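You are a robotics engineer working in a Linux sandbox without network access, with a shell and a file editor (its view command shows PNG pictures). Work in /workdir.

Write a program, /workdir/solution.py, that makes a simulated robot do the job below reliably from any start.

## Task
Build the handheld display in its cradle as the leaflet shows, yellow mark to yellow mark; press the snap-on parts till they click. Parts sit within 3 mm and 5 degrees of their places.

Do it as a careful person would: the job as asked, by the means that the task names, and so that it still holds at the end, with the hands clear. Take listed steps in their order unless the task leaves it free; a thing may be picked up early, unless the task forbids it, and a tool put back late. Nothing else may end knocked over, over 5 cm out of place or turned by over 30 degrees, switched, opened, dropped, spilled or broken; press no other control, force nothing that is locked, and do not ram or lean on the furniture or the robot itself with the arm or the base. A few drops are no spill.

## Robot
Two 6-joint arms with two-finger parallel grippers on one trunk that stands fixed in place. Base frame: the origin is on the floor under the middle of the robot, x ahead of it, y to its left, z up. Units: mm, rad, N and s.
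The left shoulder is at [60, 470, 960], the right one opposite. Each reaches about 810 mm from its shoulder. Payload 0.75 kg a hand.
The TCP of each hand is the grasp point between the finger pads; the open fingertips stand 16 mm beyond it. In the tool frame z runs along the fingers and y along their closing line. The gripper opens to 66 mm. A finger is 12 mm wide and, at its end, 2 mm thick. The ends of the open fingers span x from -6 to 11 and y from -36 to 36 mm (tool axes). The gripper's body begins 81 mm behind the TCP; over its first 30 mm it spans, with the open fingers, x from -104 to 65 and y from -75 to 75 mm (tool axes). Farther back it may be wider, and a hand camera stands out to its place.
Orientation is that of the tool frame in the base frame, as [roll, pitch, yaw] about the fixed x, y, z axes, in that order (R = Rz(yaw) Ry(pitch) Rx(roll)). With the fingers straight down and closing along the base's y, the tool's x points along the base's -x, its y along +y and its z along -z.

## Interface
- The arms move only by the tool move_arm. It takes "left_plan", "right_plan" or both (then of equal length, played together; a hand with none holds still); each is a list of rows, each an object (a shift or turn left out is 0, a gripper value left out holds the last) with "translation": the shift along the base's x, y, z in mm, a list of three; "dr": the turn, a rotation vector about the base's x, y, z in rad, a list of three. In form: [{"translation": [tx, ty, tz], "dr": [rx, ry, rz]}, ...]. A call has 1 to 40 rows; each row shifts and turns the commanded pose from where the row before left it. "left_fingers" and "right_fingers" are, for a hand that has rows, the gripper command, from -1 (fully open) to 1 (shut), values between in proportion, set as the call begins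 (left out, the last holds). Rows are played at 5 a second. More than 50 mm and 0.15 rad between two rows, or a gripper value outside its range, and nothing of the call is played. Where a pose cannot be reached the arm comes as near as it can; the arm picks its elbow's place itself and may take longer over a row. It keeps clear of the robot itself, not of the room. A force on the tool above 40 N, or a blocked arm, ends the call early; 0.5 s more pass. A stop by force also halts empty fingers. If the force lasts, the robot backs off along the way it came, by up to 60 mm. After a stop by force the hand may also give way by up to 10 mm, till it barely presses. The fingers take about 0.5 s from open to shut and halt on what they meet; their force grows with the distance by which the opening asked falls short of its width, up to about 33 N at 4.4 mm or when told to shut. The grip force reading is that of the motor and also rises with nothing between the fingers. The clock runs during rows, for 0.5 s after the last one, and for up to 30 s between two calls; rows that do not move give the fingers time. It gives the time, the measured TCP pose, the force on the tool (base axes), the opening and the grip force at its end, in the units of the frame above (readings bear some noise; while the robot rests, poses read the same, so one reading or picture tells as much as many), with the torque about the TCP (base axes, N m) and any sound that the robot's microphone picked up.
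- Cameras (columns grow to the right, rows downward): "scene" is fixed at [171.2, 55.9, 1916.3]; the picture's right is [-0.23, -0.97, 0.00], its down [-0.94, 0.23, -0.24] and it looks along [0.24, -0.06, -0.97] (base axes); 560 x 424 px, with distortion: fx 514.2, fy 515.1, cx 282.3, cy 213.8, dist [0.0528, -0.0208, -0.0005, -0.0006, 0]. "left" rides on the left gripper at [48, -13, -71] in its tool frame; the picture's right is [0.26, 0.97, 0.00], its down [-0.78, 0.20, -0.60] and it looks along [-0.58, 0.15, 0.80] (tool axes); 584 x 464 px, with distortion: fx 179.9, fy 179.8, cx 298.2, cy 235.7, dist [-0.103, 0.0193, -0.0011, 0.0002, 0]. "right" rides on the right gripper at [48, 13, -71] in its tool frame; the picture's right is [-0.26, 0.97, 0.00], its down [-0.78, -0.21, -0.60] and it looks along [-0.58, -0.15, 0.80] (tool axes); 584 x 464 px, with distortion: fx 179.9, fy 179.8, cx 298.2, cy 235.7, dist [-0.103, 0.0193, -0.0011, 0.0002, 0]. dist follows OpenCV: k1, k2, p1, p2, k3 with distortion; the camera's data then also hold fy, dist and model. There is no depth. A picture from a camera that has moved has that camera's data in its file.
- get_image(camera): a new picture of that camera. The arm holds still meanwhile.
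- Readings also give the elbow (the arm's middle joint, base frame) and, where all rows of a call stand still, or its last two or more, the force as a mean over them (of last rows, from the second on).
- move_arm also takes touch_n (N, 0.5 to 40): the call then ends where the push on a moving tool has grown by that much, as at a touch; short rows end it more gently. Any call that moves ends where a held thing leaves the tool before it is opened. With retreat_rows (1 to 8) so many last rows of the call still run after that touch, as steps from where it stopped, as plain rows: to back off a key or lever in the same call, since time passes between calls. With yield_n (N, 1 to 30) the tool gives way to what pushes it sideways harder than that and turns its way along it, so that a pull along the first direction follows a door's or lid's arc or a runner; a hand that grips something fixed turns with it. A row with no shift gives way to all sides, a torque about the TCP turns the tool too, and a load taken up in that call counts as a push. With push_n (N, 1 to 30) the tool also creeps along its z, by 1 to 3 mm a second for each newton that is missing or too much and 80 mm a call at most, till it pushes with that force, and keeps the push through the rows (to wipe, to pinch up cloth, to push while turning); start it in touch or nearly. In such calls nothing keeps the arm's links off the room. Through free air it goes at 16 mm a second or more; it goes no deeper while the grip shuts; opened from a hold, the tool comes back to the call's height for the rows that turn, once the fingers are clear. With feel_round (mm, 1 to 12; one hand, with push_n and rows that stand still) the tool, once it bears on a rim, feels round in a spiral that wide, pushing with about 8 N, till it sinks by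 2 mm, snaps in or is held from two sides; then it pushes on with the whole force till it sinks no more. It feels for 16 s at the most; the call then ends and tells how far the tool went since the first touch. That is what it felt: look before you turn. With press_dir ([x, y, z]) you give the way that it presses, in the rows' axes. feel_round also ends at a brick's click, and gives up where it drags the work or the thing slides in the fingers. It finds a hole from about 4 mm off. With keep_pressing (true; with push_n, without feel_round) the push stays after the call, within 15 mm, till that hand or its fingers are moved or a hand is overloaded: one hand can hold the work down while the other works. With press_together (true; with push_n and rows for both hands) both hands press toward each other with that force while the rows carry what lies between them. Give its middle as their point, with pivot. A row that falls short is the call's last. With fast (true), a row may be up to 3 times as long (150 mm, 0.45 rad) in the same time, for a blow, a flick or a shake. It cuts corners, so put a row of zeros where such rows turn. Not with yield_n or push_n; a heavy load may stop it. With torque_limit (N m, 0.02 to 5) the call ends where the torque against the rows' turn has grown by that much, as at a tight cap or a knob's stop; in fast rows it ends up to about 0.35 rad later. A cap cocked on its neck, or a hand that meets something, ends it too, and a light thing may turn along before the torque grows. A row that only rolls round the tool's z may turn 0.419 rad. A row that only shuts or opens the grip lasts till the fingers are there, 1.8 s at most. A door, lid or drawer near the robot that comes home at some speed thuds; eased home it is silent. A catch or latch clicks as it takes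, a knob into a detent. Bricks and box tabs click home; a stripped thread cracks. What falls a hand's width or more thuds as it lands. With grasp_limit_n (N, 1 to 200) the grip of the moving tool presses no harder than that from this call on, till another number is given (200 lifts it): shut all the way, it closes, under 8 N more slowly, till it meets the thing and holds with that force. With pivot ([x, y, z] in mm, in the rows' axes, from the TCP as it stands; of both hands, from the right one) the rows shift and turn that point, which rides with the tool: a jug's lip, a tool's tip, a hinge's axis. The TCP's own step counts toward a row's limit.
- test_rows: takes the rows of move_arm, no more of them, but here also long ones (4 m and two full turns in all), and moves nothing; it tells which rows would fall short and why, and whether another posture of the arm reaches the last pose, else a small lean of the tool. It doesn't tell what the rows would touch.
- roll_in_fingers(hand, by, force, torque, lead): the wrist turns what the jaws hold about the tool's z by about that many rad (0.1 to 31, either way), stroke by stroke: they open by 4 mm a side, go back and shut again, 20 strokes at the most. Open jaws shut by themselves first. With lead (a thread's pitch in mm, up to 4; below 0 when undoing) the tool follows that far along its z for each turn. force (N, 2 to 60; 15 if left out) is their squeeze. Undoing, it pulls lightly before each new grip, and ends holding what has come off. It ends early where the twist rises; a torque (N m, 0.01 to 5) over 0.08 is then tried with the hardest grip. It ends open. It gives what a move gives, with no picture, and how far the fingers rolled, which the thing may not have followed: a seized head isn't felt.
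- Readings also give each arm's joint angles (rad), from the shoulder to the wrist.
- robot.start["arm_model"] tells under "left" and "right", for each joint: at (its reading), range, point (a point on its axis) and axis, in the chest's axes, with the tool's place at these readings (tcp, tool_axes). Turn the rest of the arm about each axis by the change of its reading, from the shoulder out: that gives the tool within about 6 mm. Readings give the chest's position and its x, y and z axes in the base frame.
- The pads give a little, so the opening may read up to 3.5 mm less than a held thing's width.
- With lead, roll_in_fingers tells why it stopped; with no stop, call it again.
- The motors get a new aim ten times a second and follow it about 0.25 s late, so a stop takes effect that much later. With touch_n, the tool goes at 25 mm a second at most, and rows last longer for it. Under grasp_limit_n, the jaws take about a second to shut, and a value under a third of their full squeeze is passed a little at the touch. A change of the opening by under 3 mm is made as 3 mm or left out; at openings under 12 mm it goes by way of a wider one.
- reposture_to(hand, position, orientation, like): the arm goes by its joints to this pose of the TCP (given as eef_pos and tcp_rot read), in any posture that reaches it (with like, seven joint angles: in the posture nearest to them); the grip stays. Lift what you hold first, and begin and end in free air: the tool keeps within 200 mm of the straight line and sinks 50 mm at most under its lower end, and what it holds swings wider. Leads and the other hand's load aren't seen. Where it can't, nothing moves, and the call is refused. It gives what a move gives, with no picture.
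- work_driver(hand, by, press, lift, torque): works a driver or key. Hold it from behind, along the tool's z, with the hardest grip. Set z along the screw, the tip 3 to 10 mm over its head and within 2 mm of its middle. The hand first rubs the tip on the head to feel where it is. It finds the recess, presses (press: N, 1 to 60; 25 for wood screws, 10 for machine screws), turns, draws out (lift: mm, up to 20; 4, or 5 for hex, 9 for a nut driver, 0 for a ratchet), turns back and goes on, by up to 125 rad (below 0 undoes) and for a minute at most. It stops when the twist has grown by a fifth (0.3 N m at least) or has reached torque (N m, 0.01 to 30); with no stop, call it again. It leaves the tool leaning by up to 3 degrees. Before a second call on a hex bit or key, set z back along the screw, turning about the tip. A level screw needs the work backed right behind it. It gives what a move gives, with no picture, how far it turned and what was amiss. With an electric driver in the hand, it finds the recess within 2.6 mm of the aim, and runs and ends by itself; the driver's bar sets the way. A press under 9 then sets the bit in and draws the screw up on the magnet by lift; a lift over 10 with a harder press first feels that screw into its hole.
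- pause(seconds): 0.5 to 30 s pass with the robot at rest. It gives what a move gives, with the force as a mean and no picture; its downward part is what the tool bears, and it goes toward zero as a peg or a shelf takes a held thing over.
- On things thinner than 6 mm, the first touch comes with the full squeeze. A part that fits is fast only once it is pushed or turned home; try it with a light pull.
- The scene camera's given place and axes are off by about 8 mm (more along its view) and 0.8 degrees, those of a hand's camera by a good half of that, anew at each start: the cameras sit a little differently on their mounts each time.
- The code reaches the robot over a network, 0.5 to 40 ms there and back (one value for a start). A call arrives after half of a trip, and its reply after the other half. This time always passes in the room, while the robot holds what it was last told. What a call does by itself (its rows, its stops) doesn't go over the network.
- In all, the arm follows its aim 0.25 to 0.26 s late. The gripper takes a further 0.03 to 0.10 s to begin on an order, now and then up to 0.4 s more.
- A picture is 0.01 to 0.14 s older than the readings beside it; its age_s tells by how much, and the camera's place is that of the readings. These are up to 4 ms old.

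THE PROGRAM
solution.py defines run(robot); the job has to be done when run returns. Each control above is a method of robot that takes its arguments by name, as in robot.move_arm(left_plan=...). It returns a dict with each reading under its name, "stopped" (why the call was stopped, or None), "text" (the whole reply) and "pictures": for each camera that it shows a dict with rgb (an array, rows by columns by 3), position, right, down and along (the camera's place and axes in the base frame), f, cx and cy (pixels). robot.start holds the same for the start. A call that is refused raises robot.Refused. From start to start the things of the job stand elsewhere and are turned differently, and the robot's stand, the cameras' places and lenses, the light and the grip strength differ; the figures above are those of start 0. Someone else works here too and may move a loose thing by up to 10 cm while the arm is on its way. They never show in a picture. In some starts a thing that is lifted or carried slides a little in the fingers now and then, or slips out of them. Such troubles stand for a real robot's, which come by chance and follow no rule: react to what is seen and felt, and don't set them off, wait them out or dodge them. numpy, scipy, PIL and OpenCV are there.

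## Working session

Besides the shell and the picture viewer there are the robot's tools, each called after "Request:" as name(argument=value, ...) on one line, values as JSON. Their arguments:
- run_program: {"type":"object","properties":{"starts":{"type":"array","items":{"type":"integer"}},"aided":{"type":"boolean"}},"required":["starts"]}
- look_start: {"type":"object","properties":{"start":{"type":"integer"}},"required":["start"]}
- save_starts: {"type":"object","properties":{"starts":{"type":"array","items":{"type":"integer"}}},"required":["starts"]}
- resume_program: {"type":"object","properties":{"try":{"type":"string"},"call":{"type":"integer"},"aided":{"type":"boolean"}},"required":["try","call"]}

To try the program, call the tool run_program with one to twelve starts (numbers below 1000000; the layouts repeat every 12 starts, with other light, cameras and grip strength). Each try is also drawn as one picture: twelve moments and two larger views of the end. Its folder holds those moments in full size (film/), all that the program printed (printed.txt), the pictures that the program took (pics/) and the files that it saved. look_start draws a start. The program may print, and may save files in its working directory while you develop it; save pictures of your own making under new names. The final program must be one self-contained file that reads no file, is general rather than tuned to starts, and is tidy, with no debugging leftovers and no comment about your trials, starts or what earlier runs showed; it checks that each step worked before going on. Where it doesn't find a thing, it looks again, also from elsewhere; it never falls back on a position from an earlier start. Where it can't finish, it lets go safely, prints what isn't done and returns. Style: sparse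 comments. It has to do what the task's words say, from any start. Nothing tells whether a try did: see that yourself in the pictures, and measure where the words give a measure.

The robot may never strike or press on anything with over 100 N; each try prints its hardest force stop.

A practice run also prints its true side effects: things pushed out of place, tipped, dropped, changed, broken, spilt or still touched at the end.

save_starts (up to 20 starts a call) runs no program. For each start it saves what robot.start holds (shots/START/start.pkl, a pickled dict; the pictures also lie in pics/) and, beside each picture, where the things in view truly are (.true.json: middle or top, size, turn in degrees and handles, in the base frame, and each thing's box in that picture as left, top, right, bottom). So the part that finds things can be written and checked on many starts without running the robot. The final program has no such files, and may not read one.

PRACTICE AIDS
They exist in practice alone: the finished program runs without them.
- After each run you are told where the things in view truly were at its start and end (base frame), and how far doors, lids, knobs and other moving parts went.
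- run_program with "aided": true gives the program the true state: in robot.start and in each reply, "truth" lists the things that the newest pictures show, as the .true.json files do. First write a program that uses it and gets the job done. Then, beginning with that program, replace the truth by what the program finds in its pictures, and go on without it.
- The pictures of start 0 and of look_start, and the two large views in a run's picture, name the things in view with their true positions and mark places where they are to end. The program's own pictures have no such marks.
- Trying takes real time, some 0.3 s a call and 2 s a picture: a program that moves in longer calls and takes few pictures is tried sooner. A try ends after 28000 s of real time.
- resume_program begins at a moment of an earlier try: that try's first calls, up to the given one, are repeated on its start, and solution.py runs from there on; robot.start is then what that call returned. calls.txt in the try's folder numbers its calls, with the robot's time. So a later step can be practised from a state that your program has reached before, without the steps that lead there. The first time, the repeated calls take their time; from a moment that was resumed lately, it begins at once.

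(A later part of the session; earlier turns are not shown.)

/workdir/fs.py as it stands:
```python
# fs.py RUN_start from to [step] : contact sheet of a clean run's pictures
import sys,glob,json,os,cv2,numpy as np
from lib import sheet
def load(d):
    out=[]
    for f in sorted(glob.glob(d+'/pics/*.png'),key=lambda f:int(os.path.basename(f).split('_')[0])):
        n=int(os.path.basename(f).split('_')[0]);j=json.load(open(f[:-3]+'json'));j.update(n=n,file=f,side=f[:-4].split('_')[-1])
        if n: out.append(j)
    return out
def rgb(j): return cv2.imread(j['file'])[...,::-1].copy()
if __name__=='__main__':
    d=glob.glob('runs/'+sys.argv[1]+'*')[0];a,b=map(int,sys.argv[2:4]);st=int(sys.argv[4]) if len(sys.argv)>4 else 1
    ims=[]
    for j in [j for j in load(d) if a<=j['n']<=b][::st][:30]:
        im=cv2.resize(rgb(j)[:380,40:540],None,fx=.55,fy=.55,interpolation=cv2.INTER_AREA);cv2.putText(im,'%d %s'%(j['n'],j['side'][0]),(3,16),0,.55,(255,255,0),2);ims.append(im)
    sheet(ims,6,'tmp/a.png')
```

Request:
run_program(starts=[200,201,202,203,204,205,206,207,208,209,210,211])

```text
start 200: the program ran to its end; ended at 1705 s after 1193 calls; force stops 0; side effects: none; picture: runs/055_start200/film.png
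truly, at the start (base frame, mm): back shell middle [326.0, -147.0, 752.0], turned -111.0 degrees; round speaker middle [508.0, -358.0, 745.0], turned -127.0 degrees; white spacer middle [624.0, -225.0, 752.0], turned -90.0 degrees; white spacer middle [624.0, -277.0, 752.0], turned -90.0 degrees; white spacer middle [624.0, -329.0, 752.0], turned -90.0 degrees; white spacer middle [624.0, -381.0, 752.0], turned -90.0 degrees; circuit board middle [470.0, 315.0, 771.0], turned -94.0 degrees; light guide middle [559.0, 347.0, 758.0], turned -99.0 degrees; diffuser middle [549.0, 256.0, 757.0], turned -96.0 degrees; black screen middle [539.0, 165.0, 758.0], turned -93.0 degrees; battery middle [341.0, -297.0, 745.0], turned -64.0 degrees; backlight frame middle [454.0, 171.0, 763.0], turned -96.0 degrees; steel bezel middle [633.0, 247.0, 756.0], turned -96.0 degrees; front cover middle [489.0, -227.0, 751.0], turned -111.0 degrees; red key cap middle [674.0, -225.0, 752.0], turned -90.0 degrees; yellow key cap middle [674.0, -277.0, 752.0], turned -90.0 degrees
truly, at the end (base frame, mm): back shell middle [500.0, -9.0, 762.0], turned -90.0 degrees; circuit board middle [501.0, -9.0, 781.0], turned -90.0 degrees; black screen middle [501.0, 11.0, 779.0], turned -91.0 degrees; steel bezel middle [501.0, 11.0, 780.0], turned -90.0 degrees; front cover middle [500.0, -9.0, 775.0], turned -90.0 degrees; red key cap middle [517.0, -36.0, 793.0], turned -81.0 degrees; yellow key cap middle [501.0, -36.0, 793.0], turned -119.0 degrees; green key cap middle [485.0, -36.0, 793.0], turned -111.0 degrees; black wheel cap middle [501.0, -63.0, 795.0], turned -57.0 degrees; tare key middle [409.0, -852.0, 791.0], slid to -0.0 (shut 0.0, open 2.0); panel holder middle [549.0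, 256.0, 748.0], turned -96.0 degrees; peg holder middle [646.0, -302.0, 745.0], turned -90.0 degrees; bench scale middle [335.0, -910.0, 778.0], turned 90.0 degrees
truly, parts that move: tare key slides from 0 (shut) to 2 (open) mm: -0 at the start, -0 to -0 on the way, -0 at the end

start 201: the program ran to its end; ended at 1581 s after 1098 calls; force stops 0; side effects: none; picture: runs/055_start201/film.png
truly, at the start (base frame, mm): back shell middle [425.0, -260.0, 752.0], turned -81.0 degrees; round speaker middle [477.0, -400.0, 745.0], turned -72.0 degrees; white spacer middle [657.0, -175.0, 752.0], turned -105.0 degrees; white spacer middle [644.0, -225.0, 752.0], turned -105.0 degrees; white spacer middle [630.0, -276.0, 752.0], turned -105.0 degrees; white spacer middle [617.0, -326.0, 752.0], turned -105.0 degrees; circuit board middle [390.0, 362.0, 771.0], turned -74.0 degrees; light guide middle [463.0, 423.0, 758.0], turned -79.0 degrees; diffuser middle [485.0, 334.0, 757.0], turned -76.0 degrees; black screen middle [506.0, 244.0, 758.0], turned -73.0 degrees; battery middle [399.0, -431.0, 745.0], turned -84.0 degrees; backlight frame middle [425.0, 221.0, 763.0], turned -76.0 degrees; steel bezel middle [567.0, 354.0, 756.0], turned -76.0 degrees; front cover middle [525.0, -249.0, 751.0], turned -80.0 degrees; red key cap middle [705.0, -188.0, 752.0], turned -105.0 degrees; yellow key cap middle [692.0, -238.0, 752.0], turned -105.0 degrees
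truly, at the end (base frame, mm): back shell middle [500.0, -9.0, 762.0], turned -90.0 degrees; circuit board middle [500.0, -9.0, 781.0], turned -91.0 degrees; black screen middle [501.0, 11.0, 779.0], turned -91.0 degrees; steel bezel middle [501.0, 11.0, 780.0], turned -91.0 degrees; front cover middle [500.0, -9.0, 775.0], turned -90.0 degrees; red key cap middle [516.0, -36.0, 793.0], turned -93.0 degrees; yellow key cap middle [500.0, -36.0, 793.0], turned -137.0 degrees; green key cap middle [484.0, -36.0, 793.0], turned -136.0 degrees; black wheel cap middle [500.0, -63.0, 795.0], turned -77.0 degrees; panel holder middle [485.0, 334.0, 748.0], turned -76.0 degrees; tare key middle [409.0, -852.0, 791.0], slid to -0.0 (shut 0.0, open 2.0); bench scale middle [335.0, -910.0, 778.0], turned 90.0 degrees; peg holder middle [661.0, -256.0, 745.0], turned -105.0 degrees
truly, parts that move: tare key slides from 0 (shut) to 2 (open) mm: -0 at the start, -0 to -0 on the way, -0 at the end

start 202: the program ran to its end; ended at 1636 s after 1122 calls; force stops 0; side effects: none; picture: runs/055_start202/film.png
truly, at the start (base frame, mm): back shell middle [367.0, -185.0, 752.0], turned -56.0 degrees; round speaker middle [494.0, -400.0, 745.0], turned -90.0 degrees; white spacer middle [625.0, -279.0, 752.0], turned -92.0 degrees; white spacer middle [623.0, -331.0, 752.0], turned -92.0 degrees; white spacer middle [621.0, -383.0, 752.0], turned -92.0 degrees; circuit board middle [463.0, 367.0, 771.0], turned -101.0 degrees; light guide middle [555.0, 389.0, 758.0], turned -106.0 degrees; diffuser middle [535.0, 299.0, 757.0], turned -103.0 degrees; black screen middle [514.0, 210.0, 758.0], turned -100.0 degrees; battery middle [407.0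, -392.0, 745.0], turned -117.0 degrees; backlight frame middle [430.0, 226.0, 763.0], turned -103.0 degrees; steel bezel middle [617.0, 280.0, 756.0], turned -103.0 degrees; front cover middle [534.0, -234.0, 751.0], turned -104.0 degrees; red key cap middle [677.0, -229.0, 752.0], turned -92.0 degrees; yellow key cap middle [675.0, -281.0, 752.0], turned -92.0 degrees; green key cap middle [673.0, -332.0, 752.0], turned -92.0 degrees
truly, at the end (base frame, mm): back shell middle [500.0, -9.0, 762.0], turned -90.0 degrees; circuit board middle [501.0, -9.0, 781.0], turned -90.0 degrees; black screen middle [500.0, 11.0, 779.0], turned -90.0 degrees; steel bezel middle [501.0, 11.0, 780.0], turned -89.0 degrees; front cover middle [500.0, -9.0, 775.0], turned -91.0 degrees; green key cap middle [485.0, -36.0, 793.0], turned -123.0 degrees; black wheel cap middle [501.0, -63.0, 795.0], turned -63.0 degrees; panel holder middle [535.0, 299.0, 748.0], turned -103.0 degrees; tare key middle [409.0, -852.0, 791.0], slid to -0.0 (shut 0.0, open 2.0); peg holder middle [650.0, -305.0, 745.0], turned -92.0 degrees; bench scale middle [335.0, -910.0, 778.0], turned 90.0 degrees
truly, parts that move: tare key slides from 0 (shut) to 2 (open) mm: -0 at the start, -0 to -0 on the way, -0 at the end

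start 203: the program ran to its end; ended at 1626 s after 1122 calls; force stops 0; side effects: none; picture: runs/055_start203/film.png
truly, at the start (base frame, mm): back shell middle [355.0, -150.0, 752.0], turned -124.0 degrees; round speaker middle [424.0, -415.0, 745.0], turned -124.0 degrees; white spacer middle [605.0, -249.0, 752.0], turned -89.0 degrees; white spacer middle [607.0, -301.0, 752.0], turned -89.0 degrees; white spacer middle [608.0, -353.0, 752.0], turned -89.0 degrees; circuit board middle [470.0, 325.0, 771.0], turned -86.0 degrees; light guide middle [554.0, 370.0, 758.0], turned -91.0 degrees; diffuser middle [557.0, 278.0, 757.0], turned -88.0 degrees; black screen middle [560.0, 186.0, 758.0], turned -85.0 degrees; battery middle [324.0, -403.0, 745.0], turned -81.0 degrees; backlight frame middle [475.0, 180.0, 763.0], turned -88.0 degrees; steel bezel middle [642.0, 281.0, 756.0], turned -88.0 degrees; front cover middle [500.0, -218.0, 751.0], turned -81.0 degrees; red key cap middle [655.0, -248.0, 752.0], turned -89.0 degrees; yellow key cap middle [657.0, -300.0, 752.0], turned -89.0 degrees; black wheel cap middle [659.0, -404.0, 754.0], turned -89.0 degrees
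truly, at the end (base frame, mm): back shell middle [500.0, -9.0, 762.0], turned -90.0 degrees; circuit board middle [501.0, -9.0, 781.0], turned -90.0 degrees; black screen middle [501.0, 12.0, 779.0], turned -91.0 degrees; steel bezel middle [501.0, 11.0, 780.0], turned -91.0 degrees; front cover middle [500.0, -9.0, 775.0], turned -90.0 degrees; panel holder middle [557.0, 278.0, 748.0], turned -88.0 degrees; tare key middle [409.0, -852.0, 791.0], slid to -0.0 (shut 0.0, open 2.0); peg holder middle [633.0, -327.0, 745.0], turned -88.0 degrees; bench scale middle [335.0, -910.0, 778.0], turned 90.0 degrees
truly, parts that move: tare key slides from 0 (shut) to 2 (open) mm: -0 at the start, -0 to -0 on the way, -0 at the end

start 204: the program ran to its end; ended at 1617 s after 1115 calls; force stops 0; side effects: none; picture: runs/055_start204/film.png
truly, at the start (base frame, mm): back shell middle [356.0, -126.0, 752.0], turned -111.0 degrees; round speaker middle [441.0, -402.0, 745.0], turned -122.0 degrees; white spacer middle [631.0, -244.0, 752.0], turned -87.0 degrees; white spacer middle [634.0, -296.0, 752.0], turned -87.0 degrees; white spacer middle [636.0, -348.0, 752.0], turned -87.0 degrees; white spacer middle [639.0, -400.0, 752.0], turned -87.0 degrees; circuit board middle [342.0, 342.0, 771.0], turned -100.0 degrees; light guide middle [434.0, 365.0, 758.0], turned -105.0 degrees; diffuser middle [414.0, 275.0, 757.0], turned -102.0 degrees; black screen middle [395.0, 185.0, 758.0], turned -99.0 degrees; battery middle [372.0, -347.0, 745.0], turned -84.0 degrees; backlight frame middle [311.0, 200.0, 763.0], turned -102.0 degrees; steel bezel middle [497.0, 257.0, 756.0], turned -102.0 degrees; front cover middle [475.0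, -222.0, 751.0], turned -102.0 degrees; red key cap middle [681.0, -241.0, 752.0], turned -87.0 degrees; yellow key cap middle [684.0, -293.0, 752.0], turned -87.0 degrees
truly, at the end (base frame, mm): back shell middle [500.0, -9.0, 762.0], turned -90.0 degrees; circuit board middle [501.0, -9.0, 781.0], turned -90.0 degrees; black screen middle [501.0, 11.0, 779.0], turned -89.0 degrees; steel bezel middle [501.0, 11.0, 780.0], turned -89.0 degrees; front cover middle [500.0, -9.0, 775.0], turned -90.0 degrees; red key cap middle [517.0, -36.0, 793.0], turned -73.0 degrees; yellow key cap middle [501.0, -36.0, 793.0], turned -117.0 degrees; green key cap middle [485.0, -35.0, 794.0], turned -118.0 degrees; black wheel cap middle [501.0, -63.0, 795.0], turned -43.0 degrees; panel holder middle [414.0, 275.0, 748.0], turned -102.0 degrees; tare key middle [409.0, -852.0, 791.0], slid to -0.0 (shut 0.0, open 2.0); peg holder middle [661.0, -321.0, 745.0], turned -87.0 degrees; bench scale middle [335.0, -910.0, 778.0], turned 90.0 degrees
truly, parts that move: tare key slides from 0 (shut) to 2 (open) mm: -0 at the start, -0 to -0 on the way, -0 at the end

start 205: the program ran to its end; ended at 1618 s after 1110 calls; force stops 0; side effects: none; picture: runs/055_start205/film.png
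truly, at the start (base frame, mm): back shell middle [367.0, -188.0, 752.0], turned -75.0 degrees; round speaker middle [514.0, -385.0, 745.0], turned -105.0 degrees; white spacer middle [628.0, -217.0, 752.0], turned -86.0 degrees; white spacer middle [631.0, -269.0, 752.0], turned -86.0 degrees; white spacer middle [634.0, -320.0, 752.0], turned -86.0 degrees; white spacer middle [637.0, -372.0, 752.0], turned -86.0 degrees; circuit board middle [401.0, 339.0, 771.0], turned -74.0 degrees; light guide middle [474.0, 400.0, 758.0], turned -79.0 degrees; diffuser middle [496.0, 311.0, 757.0], turned -76.0 degrees; black screen middle [518.0, 221.0, 758.0], turned -73.0 degrees; battery middle [462.0, -358.0, 745.0], turned -94.0 degrees; backlight frame middle [436.0, 198.0, 763.0], turned -76.0 degrees; steel bezel middle [578.0, 331.0, 756.0], turned -76.0 degrees; front cover middle [525.0, -208.0, 751.0], turned -97.0 degrees; red key cap middle [677.0, -213.0, 752.0], turned -86.0 degrees; yellow key cap middle [681.0, -265.0, 752.0], turned -86.0 degrees
truly, at the end (base frame, mm): back shell middle [500.0, -9.0, 762.0], turned -90.0 degrees; circuit board middle [500.0, -9.0, 781.0], turned -90.0 degrees; black screen middle [500.0, 11.0, 779.0], turned -91.0 degrees; steel bezel middle [500.0, 11.0, 780.0], turned -91.0 degrees; front cover middle [500.0, -9.0, 775.0], turned -91.0 degrees; red key cap middle [516.0, -36.0, 793.0], turned -72.0 degrees; yellow key cap middle [500.0, -36.0, 793.0], turned -114.0 degrees; green key cap middle [484.0, -36.0, 793.0], turned -121.0 degrees; black wheel cap middle [500.0, -63.0, 795.0], turned -49.0 degrees; panel holder middle [496.0, 311.0, 748.0], turned -76.0 degrees; tare key middle [409.0, -852.0, 791.0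], slid to -0.0 (shut 0.0, open 2.0); peg holder middle [654.0, -292.0, 745.0], turned -86.0 degrees; bench scale middle [335.0, -910.0, 778.0], turned 90.0 degrees
truly, parts that move: tare key slides from 0 (shut) to 2 (open) mm: -0 at the start, -0 to -0 on the way, -0 at the end

start 206: the program ran to its end; ended at 1565 s after 1081 calls; force stops 0; side effects: none; picture: runs/055_start206/film.png
truly, at the start (base frame, mm): back shell middle [398.0, -261.0, 752.0], turned -73.0 degrees; round speaker middle [557.0, -339.0, 745.0], turned -88.0 degrees; white spacer middle [611.0, -258.0, 752.0], turned -87.0 degrees; white spacer middle [614.0, -310.0, 752.0], turned -87.0 degrees; white spacer middle [616.0, -361.0, 752.0], turned -87.0 degrees; white spacer middle [619.0, -413.0, 752.0], turned -87.0 degrees; circuit board middle [398.0, 345.0, 771.0], turned -71.0 degrees; light guide middle [468.0, 410.0, 758.0], turned -76.0 degrees; diffuser middle [494.0, 321.0, 757.0], turned -73.0 degrees; black screen middle [520.0, 233.0, 758.0], turned -70.0 degrees; battery middle [456.0, -430.0, 745.0], turned -109.0 degrees; backlight frame middle [439.0, 206.0, 763.0], turned -73.0 degrees; steel bezel middle [575.0, 346.0, 756.0], turned -73.0 degrees; front cover middle [517.0, -217.0, 751.0], turned -70.0 degrees; red key cap middle [661.0, -255.0, 752.0], turned -87.0 degrees; yellow key cap middle [664.0, -307.0, 752.0], turned -87.0 degrees
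truly, at the end (base frame, mm): back shell middle [500.0, -9.0, 762.0], turned -90.0 degrees; circuit board middle [501.0, -9.0, 781.0], turned -90.0 degrees; black screen middle [501.0, 11.0, 779.0], turned -90.0 degrees; steel bezel middle [501.0, 11.0, 780.0], turned -90.0 degrees; front cover middle [500.0, -9.0, 775.0], turned -91.0 degrees; red key cap middle [517.0, -36.0, 793.0], turned -75.0 degrees; yellow key cap middle [501.0, -36.0, 793.0], turned -113.0 degrees; green key cap middle [485.0, -36.0, 793.0], turned -120.0 degrees; black wheel cap middle [501.0, -63.0, 795.0], turned -43.0 degrees; panel holder middle [494.0, 321.0, 748.0], turned -73.0 degrees; tare key middle [409.0, -852.0, 791.0], slid to -0.0 (shut 0.0, open 2.0); peg holder middle [636.0, -333.0, 745.0], turned -88.0 degrees; bench scale middle [335.0, -910.0, 778.0], turned 90.0 degrees
truly, parts that move: tare key slides from 0 (shut) to 2 (open) mm: -0 at the start, -0 to -0 on the way, -0 at the end

start 207: the program ran to its end; ended at 1963 s after 1169 calls; force stops 0; side effects: none; picture: runs/055_start207/film.png
truly, at the start (base frame, mm): back shell middle [368.0, -240.0, 752.0], turned -99.0 degrees; round speaker middle [490.0, -441.0, 745.0], turned -77.0 degrees; white spacer middle [615.0, -292.0, 752.0], turned -89.0 degrees; white spacer middle [616.0, -344.0, 752.0], turned -89.0 degrees; white spacer middle [618.0, -396.0, 752.0], turned -89.0 degrees; circuit board middle [440.0, 408.0, 771.0], turned -109.0 degrees; light guide middle [534.0, 418.0, 758.0], turned -114.0 degrees; diffuser middle [502.0, 331.0, 757.0], turned -111.0 degrees; black screen middle [470.0, 245.0, 758.0], turned -108.0 degrees; battery middle [379.0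, -370.0, 745.0], turned -73.0 degrees; backlight frame middle [389.0, 272.0, 763.0], turned -111.0 degrees; steel bezel middle [582.0, 302.0, 756.0], turned -111.0 degrees; front cover middle [519.0, -223.0, 751.0], turned -104.0 degrees; yellow key cap middle [665.0, -290.0, 752.0], turned -89.0 degrees; green key cap middle [666.0, -342.0, 752.0], turned -89.0 degrees; black wheel cap middle [668.0, -394.0, 754.0], turned -89.0 degrees
truly, at the end (base frame, mm): back shell middle [500.0, -10.0, 762.0], turned -90.0 degrees; circuit board middle [501.0, -10.0, 781.0], turned -90.0 degrees; light guide middle [501.0, 9.0, 776.0], turned -90.0 degrees; diffuser middle [501.0, 9.0, 778.0], turned -90.0 degrees; black screen middle [501.0, 10.0, 779.0], turned -90.0 degrees; battery middle [500.0, 10.0, 759.0], turned -90.0 degrees; backlight frame middle [501.0, 10.0, 775.0], turned -90.0 degrees; steel bezel middle [594.0, 297.0, 757.0], turned -108.0 degrees; front cover middle [519.0, -223.0, 751.0], turned -104.0 degrees; panel holder middle [502.0, 331.0, 748.0], turned -111.0 degrees; tare key middle [409.0, -852.0, 791.0], slid to -0.0 (shut 0.0, open 2.0); peg holder middle [638.0, -317.0, 745.0], turned -90.0 degrees; bench scale middle [335.0, -910.0, 778.0], turned 90.0 degrees
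truly, parts that move: tare key slides from 0 (shut) to 2 (open) mm: -0 at the start, -0 to -0 on the way, -0 at the end
Stopped: the bezel could not be fitted. Not fitted: bezel, cover, red cap, yellow cap, green cap, knob.

start 208: the program ran to its end; ended at 1528 s after 1038 calls; force stops 0; side effects: none; picture: runs/055_start208/film.png
truly, at the start (base frame, mm): back shell middle [411.0, -209.0, 752.0], turned -76.0 degrees; round speaker middle [518.0, -354.0, 745.0], turned -91.0 degrees; white spacer middle [612.0, -226.0, 752.0], turned -90.0 degrees; white spacer middle [612.0, -278.0, 752.0], turned -90.0 degrees; white spacer middle [612.0, -330.0, 752.0], turned -90.0 degrees; white spacer middle [612.0, -382.0, 752.0], turned -90.0 degrees; circuit board middle [474.0, 340.0, 771.0], turned -86.0 degrees; light guide middle [558.0, 385.0, 758.0], turned -91.0 degrees; diffuser middle [561.0, 293.0, 757.0], turned -88.0 degrees; black screen middle [564.0, 201.0, 758.0], turned -85.0 degrees; battery middle [383.0, -391.0, 745.0], turned -115.0 degrees; backlight frame middle [479.0, 196.0, 763.0], turned -88.0 degrees; steel bezel middle [646.0, 296.0, 756.0], turned -88.0 degrees; front cover middle [543.0, -230.0, 751.0], turned -90.0 degrees; red key cap middle [662.0, -226.0, 752.0], turned -90.0 degrees; yellow key cap middle [662.0, -278.0, 752.0], turned -90.0 degrees
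truly, at the end (base frame, mm): back shell middle [500.0, -9.0, 762.0], turned -90.0 degrees; circuit board middle [500.0, -9.0, 781.0], turned -90.0 degrees; black screen middle [500.0, 11.0, 779.0], turned -90.0 degrees; steel bezel middle [500.0, 11.0, 780.0], turned -90.0 degrees; front cover middle [500.0, -9.0, 775.0], turned -91.0 degrees; green key cap middle [484.0, -36.0, 793.0], turned -122.0 degrees; black wheel cap middle [500.0, -63.0, 795.0], turned -60.0 degrees; panel holder middle [561.0, 293.0, 748.0], turned -88.0 degrees; tare key middle [409.0, -852.0, 791.0], slid to -0.0 (shut 0.0, open 2.0); peg holder middle [642.0, -304.0, 745.0], turned -91.0 degrees; bench scale middle [335.0, -910.0, 778.0], turned 90.0 degrees
truly, parts that move: tare key slides from 0 (shut) to 2 (open) mm: -0 at the start, -0 to -0 on the way, -0 at the end

start 209: the program ran to its end; ended at 681 s after 266 calls; force stops 3, the hardest at 44 N; side effects: none; picture: runs/055_start209/film.png
truly, at the start (base frame, mm): back shell middle [442.0, -231.0, 752.0], turned -78.0 degrees; round speaker middle [434.0, -431.0, 745.0], turned -93.0 degrees; white spacer middle [614.0, -255.0, 752.0], turned -74.0 degrees; white spacer middle [628.0, -305.0, 752.0], turned -74.0 degrees; white spacer middle [643.0, -355.0, 752.0], turned -74.0 degrees; white spacer middle [658.0, -405.0, 752.0], turned -74.0 degrees; circuit board middle [351.0, 302.0, 771.0], turned -88.0 degrees; light guide middle [436.0, 343.0, 758.0], turned -93.0 degrees; diffuser middle [435.0, 251.0, 757.0], turned -90.0 degrees; black screen middle [435.0, 159.0, 758.0], turned -87.0 degrees; battery middle [329.0, -398.0, 745.0], turned -119.0 degrees; backlight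 frame middle [350.0, 157.0, 763.0], turned -90.0 degrees; steel bezel middle [520.0, 250.0, 756.0], turned -90.0 degrees; front cover middle [535.0, -235.0, 751.0], turned -88.0 degrees; red key cap middle [662.0, -241.0, 752.0], turned -74.0 degrees; yellow key cap middle [676.0, -291.0, 752.0], turned -74.0 degrees
truly, at the end (base frame, mm): back shell middle [500.0, -9.0, 762.0], turned -90.0 degrees; round speaker middle [501.0, -40.0, 759.0], turned -63.0 degrees; white spacer middle [666.0, -231.0, 752.0], turned -91.0 degrees; white spacer middle [665.0, -283.0, 752.0], turned -91.0 degrees; white spacer middle [665.0, -334.0, 752.0], turned -91.0 degrees; white spacer middle [664.0, -386.0, 752.0], turned -91.0 degrees; circuit board middle [351.0, 302.0, 771.0], turned -88.0 degrees; light guide middle [436.0, 343.0, 758.0], turned -93.0 degrees; diffuser middle [435.0, 251.0, 757.0], turned -90.0 degrees; black screen middle [435.0, 159.0, 758.0], turned -87.0 degrees; battery middle [247.0, -343.0, 745.0], turned -123.0 degrees; backlight frame middle [350.0, 157.0, 763.0], turned -90.0 degrees; steel bezel middle [520.0, 250.0, 756.0], turned -90.0 degrees; front cover middle [614.0, -180.0, 751.0], turned -89.0 degrees; red key cap middle [717.0, -231.0, 752.0], turned -91.0 degrees; yellow key cap middle [716.0, -283.0, 752.0], turned -91.0 degrees
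Stopped: the battery could not be fitted. Not fitted: battery, spacer, spacer, spacer, spacer, board, frame, light guide, diffuser, screen, bezel, cover, red cap, yellow cap, green cap, knob.

start 210: the program ran to its end; ended at 1552 s after 1086 calls; force stops 0; side effects: none; picture: runs/055_start210/film.png
truly, at the start (base frame, mm): back shell middle [423.0, -239.0, 752.0], turned -105.0 degrees; round speaker middle [503.0, -394.0, 745.0], turned -77.0 degrees; white spacer middle [620.0, -227.0, 752.0], turned -88.0 degrees; white spacer middle [621.0, -279.0, 752.0], turned -88.0 degrees; white spacer middle [622.0, -331.0, 752.0], turned -88.0 degrees; white spacer middle [624.0, -383.0, 752.0], turned -88.0 degrees; circuit board middle [432.0, 341.0, 771.0], turned -65.0 degrees; light guide middle [494.0, 413.0, 758.0], turned -70.0 degrees; diffuser middle [530.0, 329.0, 757.0], turned -67.0 degrees; black screen middle [567.0, 244.0, 758.0], turned -64.0 degrees; battery middle [444.0, -396.0, 745.0], turned -76.0 degrees; backlight frame middle [490.0, 208.0, 763.0], turned -67.0 degrees; steel bezel middle [608.0, 362.0, 756.0], turned -67.0 degrees; front cover middle [525.0, -284.0, 751.0], turned -94.0 degrees; red key cap middle [670.0, -226.0, 752.0], turned -88.0 degrees; yellow key cap middle [671.0, -278.0, 752.0], turned -88.0 degrees
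truly, at the end (base frame, mm): back shell middle [500.0, -9.0, 762.0], turned -90.0 degrees; circuit board middle [501.0, -9.0, 781.0], turned -90.0 degrees; black screen middle [501.0, 11.0, 779.0], turned -90.0 degrees; steel bezel middle [501.0, 11.0, 780.0], turned -90.0 degrees; front cover middle [500.0, -9.0, 775.0], turned -91.0 degrees; red key cap middle [517.0, -36.0, 793.0], turned -75.0 degrees; yellow key cap middle [501.0, -36.0, 793.0], turned -114.0 degrees; green key cap middle [485.0, -36.0, 793.0], turned -120.0 degrees; black wheel cap middle [500.0, -63.0, 795.0], turned -55.0 degrees; panel holder middle [530.0, 329.0, 748.0], turned -67.0 degrees; tare key middle [409.0, -852.0, 791.0], slid to -0.0 (shut 0.0, open 2.0); peg holder middle [644.0, -305.0, 745.0], turned -87.0 degrees; bench scale middle [335.0, -910.0, 778.0], turned 90.0 degrees
truly, parts that move: tare key slides from 0 (shut) to 2 (open) mm: -0 at the start, -0 to -0 on the way, -0 at the end

start 211: the program ran to its end; ended at 1571 s after 1100 calls; force stops 0; side effects: none; picture: runs/055_start211/film.png
truly, at the start (base frame, mm): back shell middle [341.0, -216.0, 752.0], turned -102.0 degrees; round speaker middle [490.0, -364.0, 745.0], turned -57.0 degrees; white spacer middle [616.0, -226.0, 752.0], turned -93.0 degrees; white spacer middle [613.0, -278.0, 752.0], turned -93.0 degrees; white spacer middle [611.0, -330.0, 752.0], turned -93.0 degrees; white spacer middle [608.0, -382.0, 752.0], turned -93.0 degrees; circuit board middle [453.0, 328.0, 771.0], turned -87.0 degrees; light guide middle [537.0, 370.0, 758.0], turned -92.0 degrees; diffuser middle [538.0, 278.0, 757.0], turned -89.0 degrees; black screen middle [539.0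, 186.0, 758.0], turned -86.0 degrees; battery middle [405.0, -356.0, 745.0], turned -64.0 degrees; backlight frame middle [454.0, 183.0, 763.0], turned -89.0 degrees; steel bezel middle [623.0, 279.0, 756.0], turned -89.0 degrees; front cover middle [520.0, -218.0, 751.0], turned -96.0 degrees; red key cap middle [666.0, -228.0, 752.0], turned -93.0 degrees; yellow key cap middle [663.0, -280.0, 752.0], turned -93.0 degrees
truly, at the end (base frame, mm): back shell middle [500.0, -9.0, 762.0], turned -90.0 degrees; circuit board middle [501.0, -9.0, 781.0], turned -90.0 degrees; black screen middle [501.0, 11.0, 779.0], turned -90.0 degrees; steel bezel middle [501.0, 11.0, 780.0], turned -90.0 degrees; front cover middle [500.0, -9.0, 775.0], turned -90.0 degrees; panel holder middle [538.0, 278.0, 748.0], turned -89.0 degrees; tare key middle [409.0, -852.0, 791.0], slid to -0.0 (shut 0.0, open 2.0); peg holder middle [636.0, -306.0, 745.0], turned -92.0 degrees; bench scale middle [335.0, -910.0, 778.0], turned 90.0 degrees
truly, parts that move: tare key slides from 0 (shut) to 2 (open) mm: -0 at the start, -0 to -0 on the way, -0 at the end
```

View /workdir/runs/055_start209/film.png

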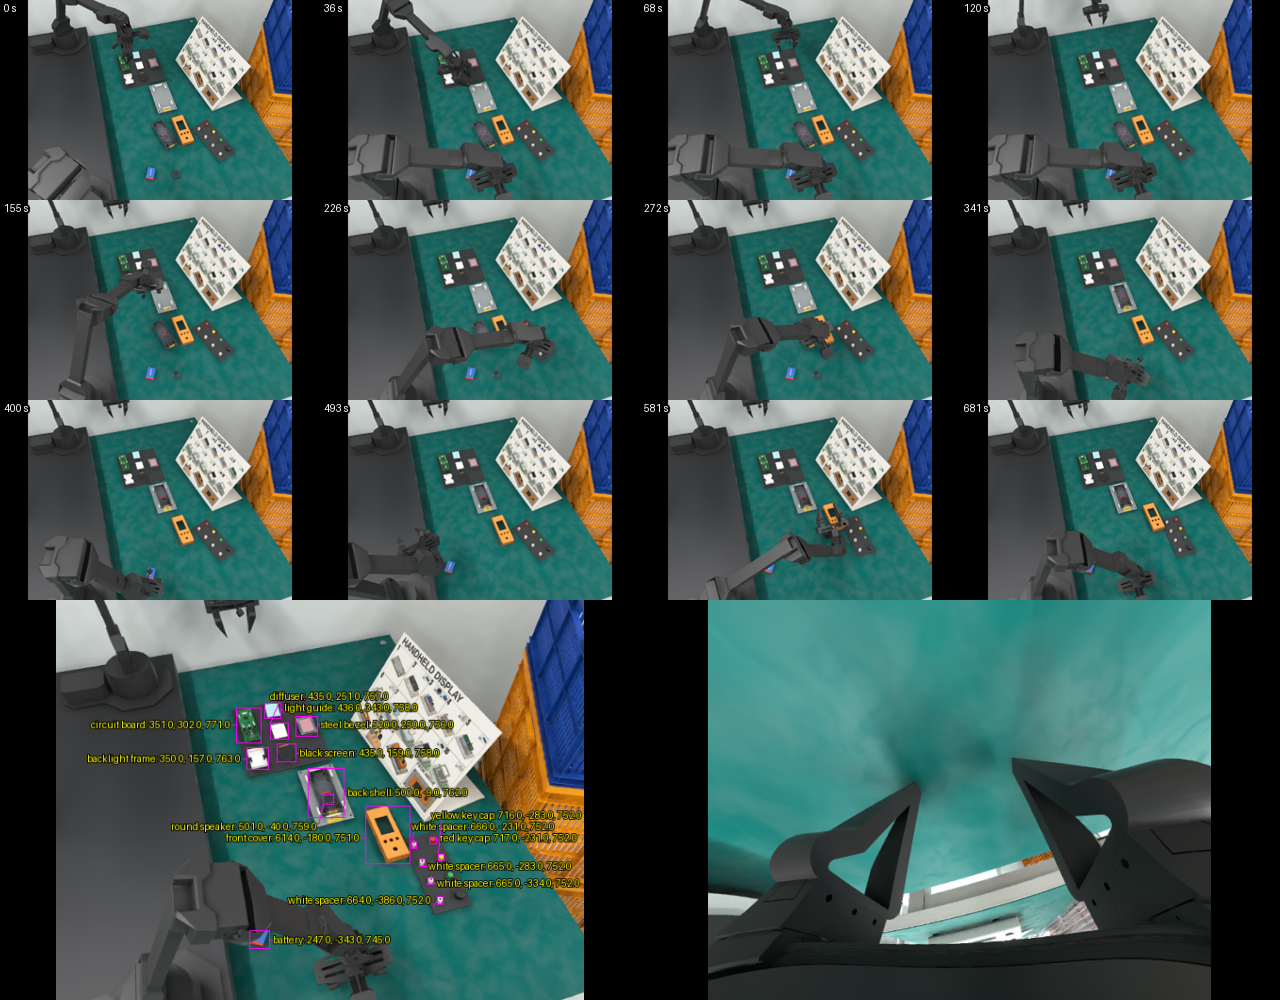

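```bash
cd /workdir && python3 - <<'E'
from fs import load
import numpy as np
for j in load('runs/055_start209'):
    print(j['n'],j['side'][0],np.round(j['position']).astype(int).tolist(),end=' | ')
E
echo; tail -135 runs/055_start209/calls.txt | cut -c1-100 | tr '\n' ';'
```

```text
3 l [395, 472, 999] | 6 l [502, 19, 933] | 8 l [467, 34, 921] | 11 l [467, 29, 925] | 16 l [447, 44, 937] | 21 l [516, -10, 920] | 23 l [496, 70, 963] | 26 l [495, 190, 960] | 29 l [609, 247, 972] | 32 l [626, 394, 971] | 35 l [496, 310, 958] | 38 l [496, 432, 959] | 41 r [393, -471, 1004] | 43 r [503, -18, 932] | 46 r [469, -35, 920] | 48 r [469, -30, 924] | 52 r [449, -44, 936] | 56 r [516, 10, 916] | 58 r [496, -72, 961] | 61 r [498, -193, 958] | 64 r [611, -250, 970] | 67 r [624, -394, 970] | 70 r [495, -313, 956] | 73 r [497, -433, 957] | 79 r [463, -268, 888] | 82 r [455, -227, 863] | 96 r [392, -4, 920] | 99 r [513, -7, 898] | 101 r [512, -7, 878] | 115 r [500, -6, 924] | 120 r [412, -471, 887] | 123 r [441, -442, 861] | 137 r [400, 1, 919] | 140 r [519, -37, 892] | 142 r [518, -38, 872] | 179 r [500, -37, 927] | 184 r [318, -440, 886] | 189 r [307, -434, 930] | 194 r [322, -443, 904] | 199 r [325, -444, 918] | 204 r [307, -446, 929] | 207 r [335, -418, 896] | 235 r [176, -307, 1032] | 240 r [238, -281, 946] | 244 r [182, -344, 964] | 249 r [498, -109, 907] | 254 r [493, -106, 914] | 259 r [574, -292, 901] | 265 r [572, -292, 901] | 269 r [531, -221, 941] | 274 r [555, -260, 947] | 281 r [246, -155, 894] | 
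128 367.8 s move_arm;129 369.4 s move_arm;130 370.1 s move_arm;131 370.9 s move_arm;132 371.6 s move_arm;133 372.4 s move_arm;134 373.1 s move_arm;135 374.3 s move_arm;136 376.0 s move_arm;137 376.8 s reposture_to;138 378.5 s move_arm;139 379.3 s move_arm;140 380.0 s move_arm;141 380.8 s move_arm;142 381.5 s move_arm;143 382.3 s move_arm;144 383.0 s move_arm;145 383.8 s move_arm;146 384.5 s move_arm;147 385.6 s move_arm;148 388.2 s move_arm;149 389.0 s reposture_to;150 390.5 s move_arm;151 391.6 s move_arm;152 391.7 s get_image;153 397.5 s move_arm;154 399.9 s move_arm;155 401.6 s move_arm;156 401.6 s get_image;157 404.0 s move_arm;158 405.9 s move_arm;159 407.3 s move_arm;160 408.9 s move_arm;161 408.9 s get_image;162 416.8 s move_arm;163 417.6 s move_arm;164 421.2 s move_arm;165 421.2 s get_image;166 428.2 s move_arm;167 429.3 s move_arm;168 431.5 s move_arm;169 435.1 s move_arm;170 435.1 s get_image;171 438.5 s move_arm;172 442.4 s move_arm;173 444.0 s move_arm;174 444.0 s get_image;175 448.9 s move_arm;176 454.2 s move_arm;177 454.3 s get_image;178 455.1 s move_arm;179 455.8 s move_arm;180 456.6 s move_arm;181 457.3 s move_arm;182 458.0 s move_arm;183 458.8 s move_arm;184 459.5 s move_arm;185 460.3 s move_arm;186 461.0 s move_arm;187 461.8 s move_arm;188 462.5 s move_arm;189 463.3 s move_arm;190 464.0 s move_arm;191 464.8 s move_arm;192 467.4 s move_arm;193 470.2 s move_arm;194 471.0 s move_arm;195 472.9 s move_arm;196 474.1 s move_arm;197 480.4 s move_arm;198 483.0 s move_arm;199 484.4 s reposture_to;200 485.6 s move_arm;201 489.2 s move_arm;202 492.5 s move_arm;203 492.6 s get_image;204 506.3 s move_arm;205 513.7 s move_arm;206 519.8 s move_arm;207 519.9 s get_image;208 526.4 s move_arm;209 530.0 s move_arm;210 533.7 s move_arm;211 533.7 s get_image;212 546.3 s move_arm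;213 550.8 s move_arm;214 551.5 s move_arm;215 551.6 s get_image;216 558.7 s move_arm;217 559.5 s move_arm;218 560.3 s move_arm;219 561.0 s move_arm;220 561.1 s get_image;221 567.9 s move_arm;222 569.0 s move_arm;223 574.0 s move_arm;224 574.8 s move_arm;225 574.9 s get_image;226 581.3 s move_arm;227 582.1 s move_arm;228 582.8 s move_arm;229 584.0 s move_arm;230 584.0 s get_image;231 590.1 s move_arm;232 590.9 s move_arm;233 592.5 s move_arm;234 592.5 s get_image;235 599.9 s move_arm;236 600.7 s move_arm;237 601.5 s move_arm;238 603.8 s move_arm;239 603.9 s get_image;240 610.0 s move_arm;241 612.8 s move_arm;242 613.6 s move_arm;243 614.4 s move_arm;244 615.3 s move_arm;245 615.4 s get_image;246 621.5 s move_arm;247 622.2 s move_arm;248 624.4 s move_arm;249 625.4 s move_arm;250 626.8 s move_arm;251 635.1 s move_arm;252 635.9 s move_arm;253 637.2 s move_arm;254 646.2 s move_arm;255 654.6 s move_arm;256 655.9 s move_arm;257 664.1 s move_arm;258 665.5 s move_arm;259 673.7 s move_arm;260 674.7 s move_arm;261 679.5 s move_arm;262 681.4 s reposture_to;
```

```bash
cd /workdir && python3 fs.py 055_start209 179 290 && python3 - <<'E'
from fs import load
import numpy as np
for j in load('runs/055_start209'):
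    if j['n']>=179: print(j['n'],j['side'][0],np.round(j['position']).astype(int).tolist(),np.round(j['along'],2),np.round(j['right'],2))
E
sed -n 1478,1640p solution.py
```

```text
179 r [500, -37, 927] [-0.16 -0.06 -0.99] [ 0.87 -0.47 -0.11]
184 r [318, -440, 886] [-0.19 -0.03 -0.98] [ 0.73 -0.67 -0.12]
189 r [307, -434, 930] [-0.18  0.05 -0.98] [ 0.45 -0.89 -0.13]
194 r [322, -443, 904] [-0.18  0.11 -0.98] [ 0.39 -0.9  -0.17]
199 r [325, -444, 918] [-0.32  0.33 -0.89] [ 0.32 -0.84 -0.43]
204 r [307, -446, 929] [-0.46  0.45 -0.77] [ 0.26 -0.76 -0.6 ]
207 r [335, -418, 896] [-0.36  0.4  -0.85] [ 0.34 -0.79 -0.51]
235 r [176, -307, 1032] [-0.54  0.43 -0.73] [ 0.84  0.25 -0.48]
240 r [238, -281, 946] [-0.42 -0.22 -0.88] [ 0.91 -0.04 -0.42]
244 r [182, -344, 964] [-0.53  0.03 -0.85] [ 0.82  0.27 -0.5 ]
249 r [498, -109, 907] [-0.39  0.38 -0.84] [ 0.76  0.65 -0.06]
254 r [493, -106, 914] [-0.38  0.39 -0.84] [ 0.73  0.68 -0.02]
259 r [574, -292, 901] [-0.24  0.97 -0.09] [ 0.92  0.2  -0.33]
265 r [572, -292, 901] [-0.27  0.96 -0.09] [ 0.92  0.23 -0.31]
269 r [531, -221, 941] [-0.7   0.71 -0.09] [ 0.71  0.69 -0.14]
274 r [555, -260, 947] [-0.49  0.87  0.02] [ 0.87  0.49 -0.04]
281 r [246, -155, 894] [-0.77 -0.34 -0.54] [-0.01  0.85 -0.52]
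        found = []
        for place in SURVEY:
            arm.move(station(arm, place))
            view = arm.look()
            self.fit_fingers(arm, view)
            self.measure(arm, view, self.built["cradle"])
            view.T = arm.camera()
            for kind in sorted({step.kind for step in STEPS}):
                found += [(*one, kind) for one in self.candidates(arm, view, kind)]
        return found

    def vacant(self, kind, T, things):
        """Whether a part of this kind could lie at `T` without sharing its place with one of `things`."""
        return abs(T[1, 3]) < 620 and self.clearance(T[:3, 3], things) > 0.7 * min(SHAPES[kind].high[:2])

    def assign(self, found):
        """Takes the surest sightings first; no two things share a place."""
        wanted, blueness = [step.kind for step in STEPS], {}
        for mark, T, view, kind in sorted(found, key=lambda one: -one[0]):
            if mark > 0.24 and kind in wanted and self.vacant(kind, T, self.things):
                wanted.remove(kind)
                thing = self.add(kind, T)
                self.loosen(thing, spread(thing, 3, 0, 0, 0.02))
                if kind == "shell":
                    self.spare_place = T
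                if kind in ("diffuser", "light guide"):
                    seen, _, on, _ = colours(view, thing.shape, T, view.fingers)
                    blueness[thing] = np.median(tint(seen[on]) @ (-1, 0, 1))
        if len(blueness) == 2:
            for thing, kind in zip(sorted(blueness, key=blueness.get), ("diffuser", "light guide")):
                thing.become(kind)

    def place_holders(self):
        for kind, places in HOLDERS.items():
            pairs = [(complex(*places[t.kind]), complex(*t.T[:2, 3])) for t in self.things if t.kind in places]
            if len(pairs) > 1:
                model, seen = np.transpose(pairs)
                yaw = np.angle(np.vdot(model - model.mean(), seen - seen.mean()))
                middle = seen.mean() - model.mean() * np.exp(1j * yaw)
                self.add(kind, flat(middle.real, middle.imag, BENCH_Z, yaw))

    def at_rest(self, thing, shape, T):
        """How a body comes to lie at the place and heading of `T`. Small ones are taken to lie level."""
        T = flat(*T[:2, 3], 0, yaw_of(T))
        if shape.high[0] < 20:
            rim = [(*point, 0) for point in rect(*1.2 * shape.high[:2])]
            return raised(T, np.sort(self.surface(apply(T, rim), thing))[1])
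        half = shape.high[:2] - 0.3
        pts = np.stack(np.meshgrid(*np.linspace(-half, half, 21).T, 0), -1).reshape(-1, 3)
        rays = (pts + (0, 0, 20000)) / norm(pts + (0, 0, 20000))[:, None]
        underside = cast([(shape, np.eye(4))], np.array([0, 0, -20000]), rays)[0] * rays[:, 2] - 20000
        plane = np.c_[np.ones(len(pts)), pts[:, :2]]
        z, a, b = linprog([1, 0, 0], -plane, underside - self.surface(apply(T, pts), thing), bounds=(None, None)).x
        return T @ pose((0, 0, z), rotation(np.clip((b, -a, 0), -0.5, 0.5)))

    def strays(self, arm, view, painted, step, thing, kind):
        """Sightings of a thing that may lie on anything: marks and poses."""
        shape, period, scenery, tried = SHAPES[kind], WAITING[kind][2], [*self.bodies(thing), SHADOW], []
        large, work = shape.high[0] > 20, self.built[[name for name in MARKS if name in self.built][-1]].shape.solids[0]
        for foot, colour in ((2, PAINT), (20, PAINT), (42, PAINT), (0, BENCH), (9, FOAM), (8.5, WHITE),
                             (self.seat(step)[2, 3] - BENCH_Z, work.colour)):
            picture = painted if colour is PAINT else view
            for seen in sightings(picture, shape, BENCH_Z + foot, floor(colour), period, 3 - large):
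                top = apply(seen, (0, 0, shape.face))
                sight = top - view.T[:3, 3]
                for T in (seen, seen @ flat(0, 0, 0, np.pi))[:1 + (period > np.pi)]:
                    for _ in range(2):
                        T = self.at_rest(thing, shape, T)
                        now = apply(T, (0, 0, shape.face))
                        T = shifted(T, top + sight * (now[2] - top[2]) / sight[2] - now)
                    if all(norm(gap(T, U) * LEVER ** 0.5) > 2 for U in tried):
                        tried.append(T)
                        askew = 0.1 if large else 0.03
                        for mark, U in self.assess(arm, view, kind, T, (2.5, askew, askew), [], scenery):
                            yield mark, U if large else flat(*U[:2, 3], T[2, 3], yaw_of(U))

    def recognise(self, arm, view, step, thing):
        """Sightings of the thing, on whatever and whichever way up it lies; the surest come first."""
        def unexplained_share(kind, T):
            there, gone = mismatch(view, apply(T, SHAPES[kind].corners), [[(SHAPES[kind], T), *scene], scene])
            return there / gone

        for holder in self.things:
            if holder.kind in HOLDERS and self.clearance(view.T[:3, 3], [holder]) < 60:
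                self.measure(arm, view, holder, self.slack(holder), 0.33)
        self.align(arm, view)
        scene, seat, found = [*self.bodies(thing), *view.fingers], self.seat(step), []
        painted, limit = unexplained(view, SHAPES[step.kind], scene), FAINT.get(step.kind, 1.4)
        fits = [(mark, T, step.kind) for mark, T, _ in self.candidates(arm, view, step.kind)]
        for kind in (step.kind, "tipped " + step.kind, "flipped " + step.kind)[:3 - (step.kind in BORED)]:
            if kind in SHAPES:
                fits += [(mark, T, kind) for mark, T in self.strays(arm, view, painted, step, thing, kind)]
        fits = [(mark, T, kind) for mark, T, kind in fits
                if self.surface(T[None, :3, 3], thing)[0] < T[2, 3] + 6 or kind in FLIPPED]
        if view.shows(view.project(seat[:3, 3]), 120) and unexplained_share(step.kind, seat) < limit:
            loose = raised(seat, step.leave)
            seated = self.assess(arm, view, step.kind, loose, (3, 0.02, 0.02), [], self.bodies(thing))
            fits += [(mark, T, step.kind) for mark, T in seated]
            found += [Sighting(0.28, seat, step.kind)] * (step.kind in FAINT)
        twins = [t for t in self.things if t is not thing and t.kind == step.kind]
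        sheets = [t.T for t in self.things if t is not thing and not t.parent and {t.kind, step.kind} <= set(FAINT)]
        for mark, T, kind in fits:
            possible = mark > 0.12 and self.vacant(kind, T, twins) and apart(T, sheets)
            if possible and (left := unexplained_share(kind, T)) < limit:
                mark = np.sqrt(mark * max(standing_out(view, painted, SHAPES[kind], T, scene), 0.1))
                mark *= min(1.65 - 0.87 * left, 1) * (0.85 if kind in FLIPPED else 1)
                found.append(Sighting(mark * 0.75 ** sum(not apart(T, [U]) for U in thing.doubted), T, kind))
        return sorted(found, key=lambda one: -one.mark)

    def closer_looks(self, step, thing, spots):
        """Looks from each spot, and then closely at whatever might be the thing. Yields the surest sighting so far."""
        def sight(arm, goal):
            self.approach(arm, goal)
            return self.recognise(arm, arm.look(), step, thing)

        checked, best, back = [], Sighting(0, None, None), 75 if step.kind == "knob" else 20
        for spot in spots:
            for hint in sight(*spot)[:6]:
                if hint.mark > max(0.18, best.mark - 0.1) and best.mark < SURE and apart(hint.T, checked):
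                    checked.append(hint.T)
                    close = [one for near in self.lookout(hint.T[:3, 3], back, (50, 70, 105)) for one in sight(*near)]
                    best = max([best, *close], key=lambda one: one.mark)
            yield best

    def find(self, step, thing):
        """Looks for a thing that is not where it was: first near by, then all over the bench."""
        last = np.r_[thing.pose()[:2, 3], BENCH_Z]
        if thing.holder:
            back = (thing.holder.origin - thing.holder.hand()[:3, 3])[:2]
            last[:2] += back * 50 / max(norm(back), 100)
        self.reset(thing, flat(*last[:2], 0), np.zeros(6))
        arms = sorted(self.arms, key=lambda arm: -arm.sign * last[1])
        far = [(arm, station(arm, place)) for arm in arms for place in SURVEY + NEARER]
        spots = self.lookout(last, 45) + self.lookout(last, -45) + [(arm, T) for arm, T in far if arm.at_ease(T, 0)]
        for count, best in enumerate(self.closer_looks(step, thing, spots)):
            likely = best.mark and not thing.doubted and norm(best.T[:2, 3] - last[:2]) < 150
            if best.mark > max(SURE - 0.04 * count * likely, 0.27):
                break
        if best.mark < 0.17:
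            thing.tries += 2
            raise Lost("the %s is nowhere to be seen" % step.kind)
        self.adopt(thing, best)

    def shade(self, arm, thing, face):
        """How dark the middle of one of the thing's faces is in a new picture."""
        view = arm.look()
        self.measure(arm, view, thing, self.slack(thing))
        view.T = arm.camera()
        return dimple(view, thing.T @ face)

    def adopt(self, thing, sighting):
        mark, T, kind = sighting
        thing.doubted += [T] * bool(mark < SURE)
        thing.become(kind)
        thing.ground, thing.strayed = [], True
        self.reset(thing, T, spread(thing, 2, 2.5, 0.06 if thing.shape.high[0] > 20 else 0.01, 1 / thing.shape.high[0]))
        for arm, goal in self.lookout(T[:3, 3], 20, (50, 70, 105)):
            self.approach(arm, goal)
            if kind not in BORED:
                self.inspect(arm, thing)
            elif self.shade(arm, thing, pose((0, 0, thing.shape.face))) < 0.6:
                thing.become("flipped " + kind)
```

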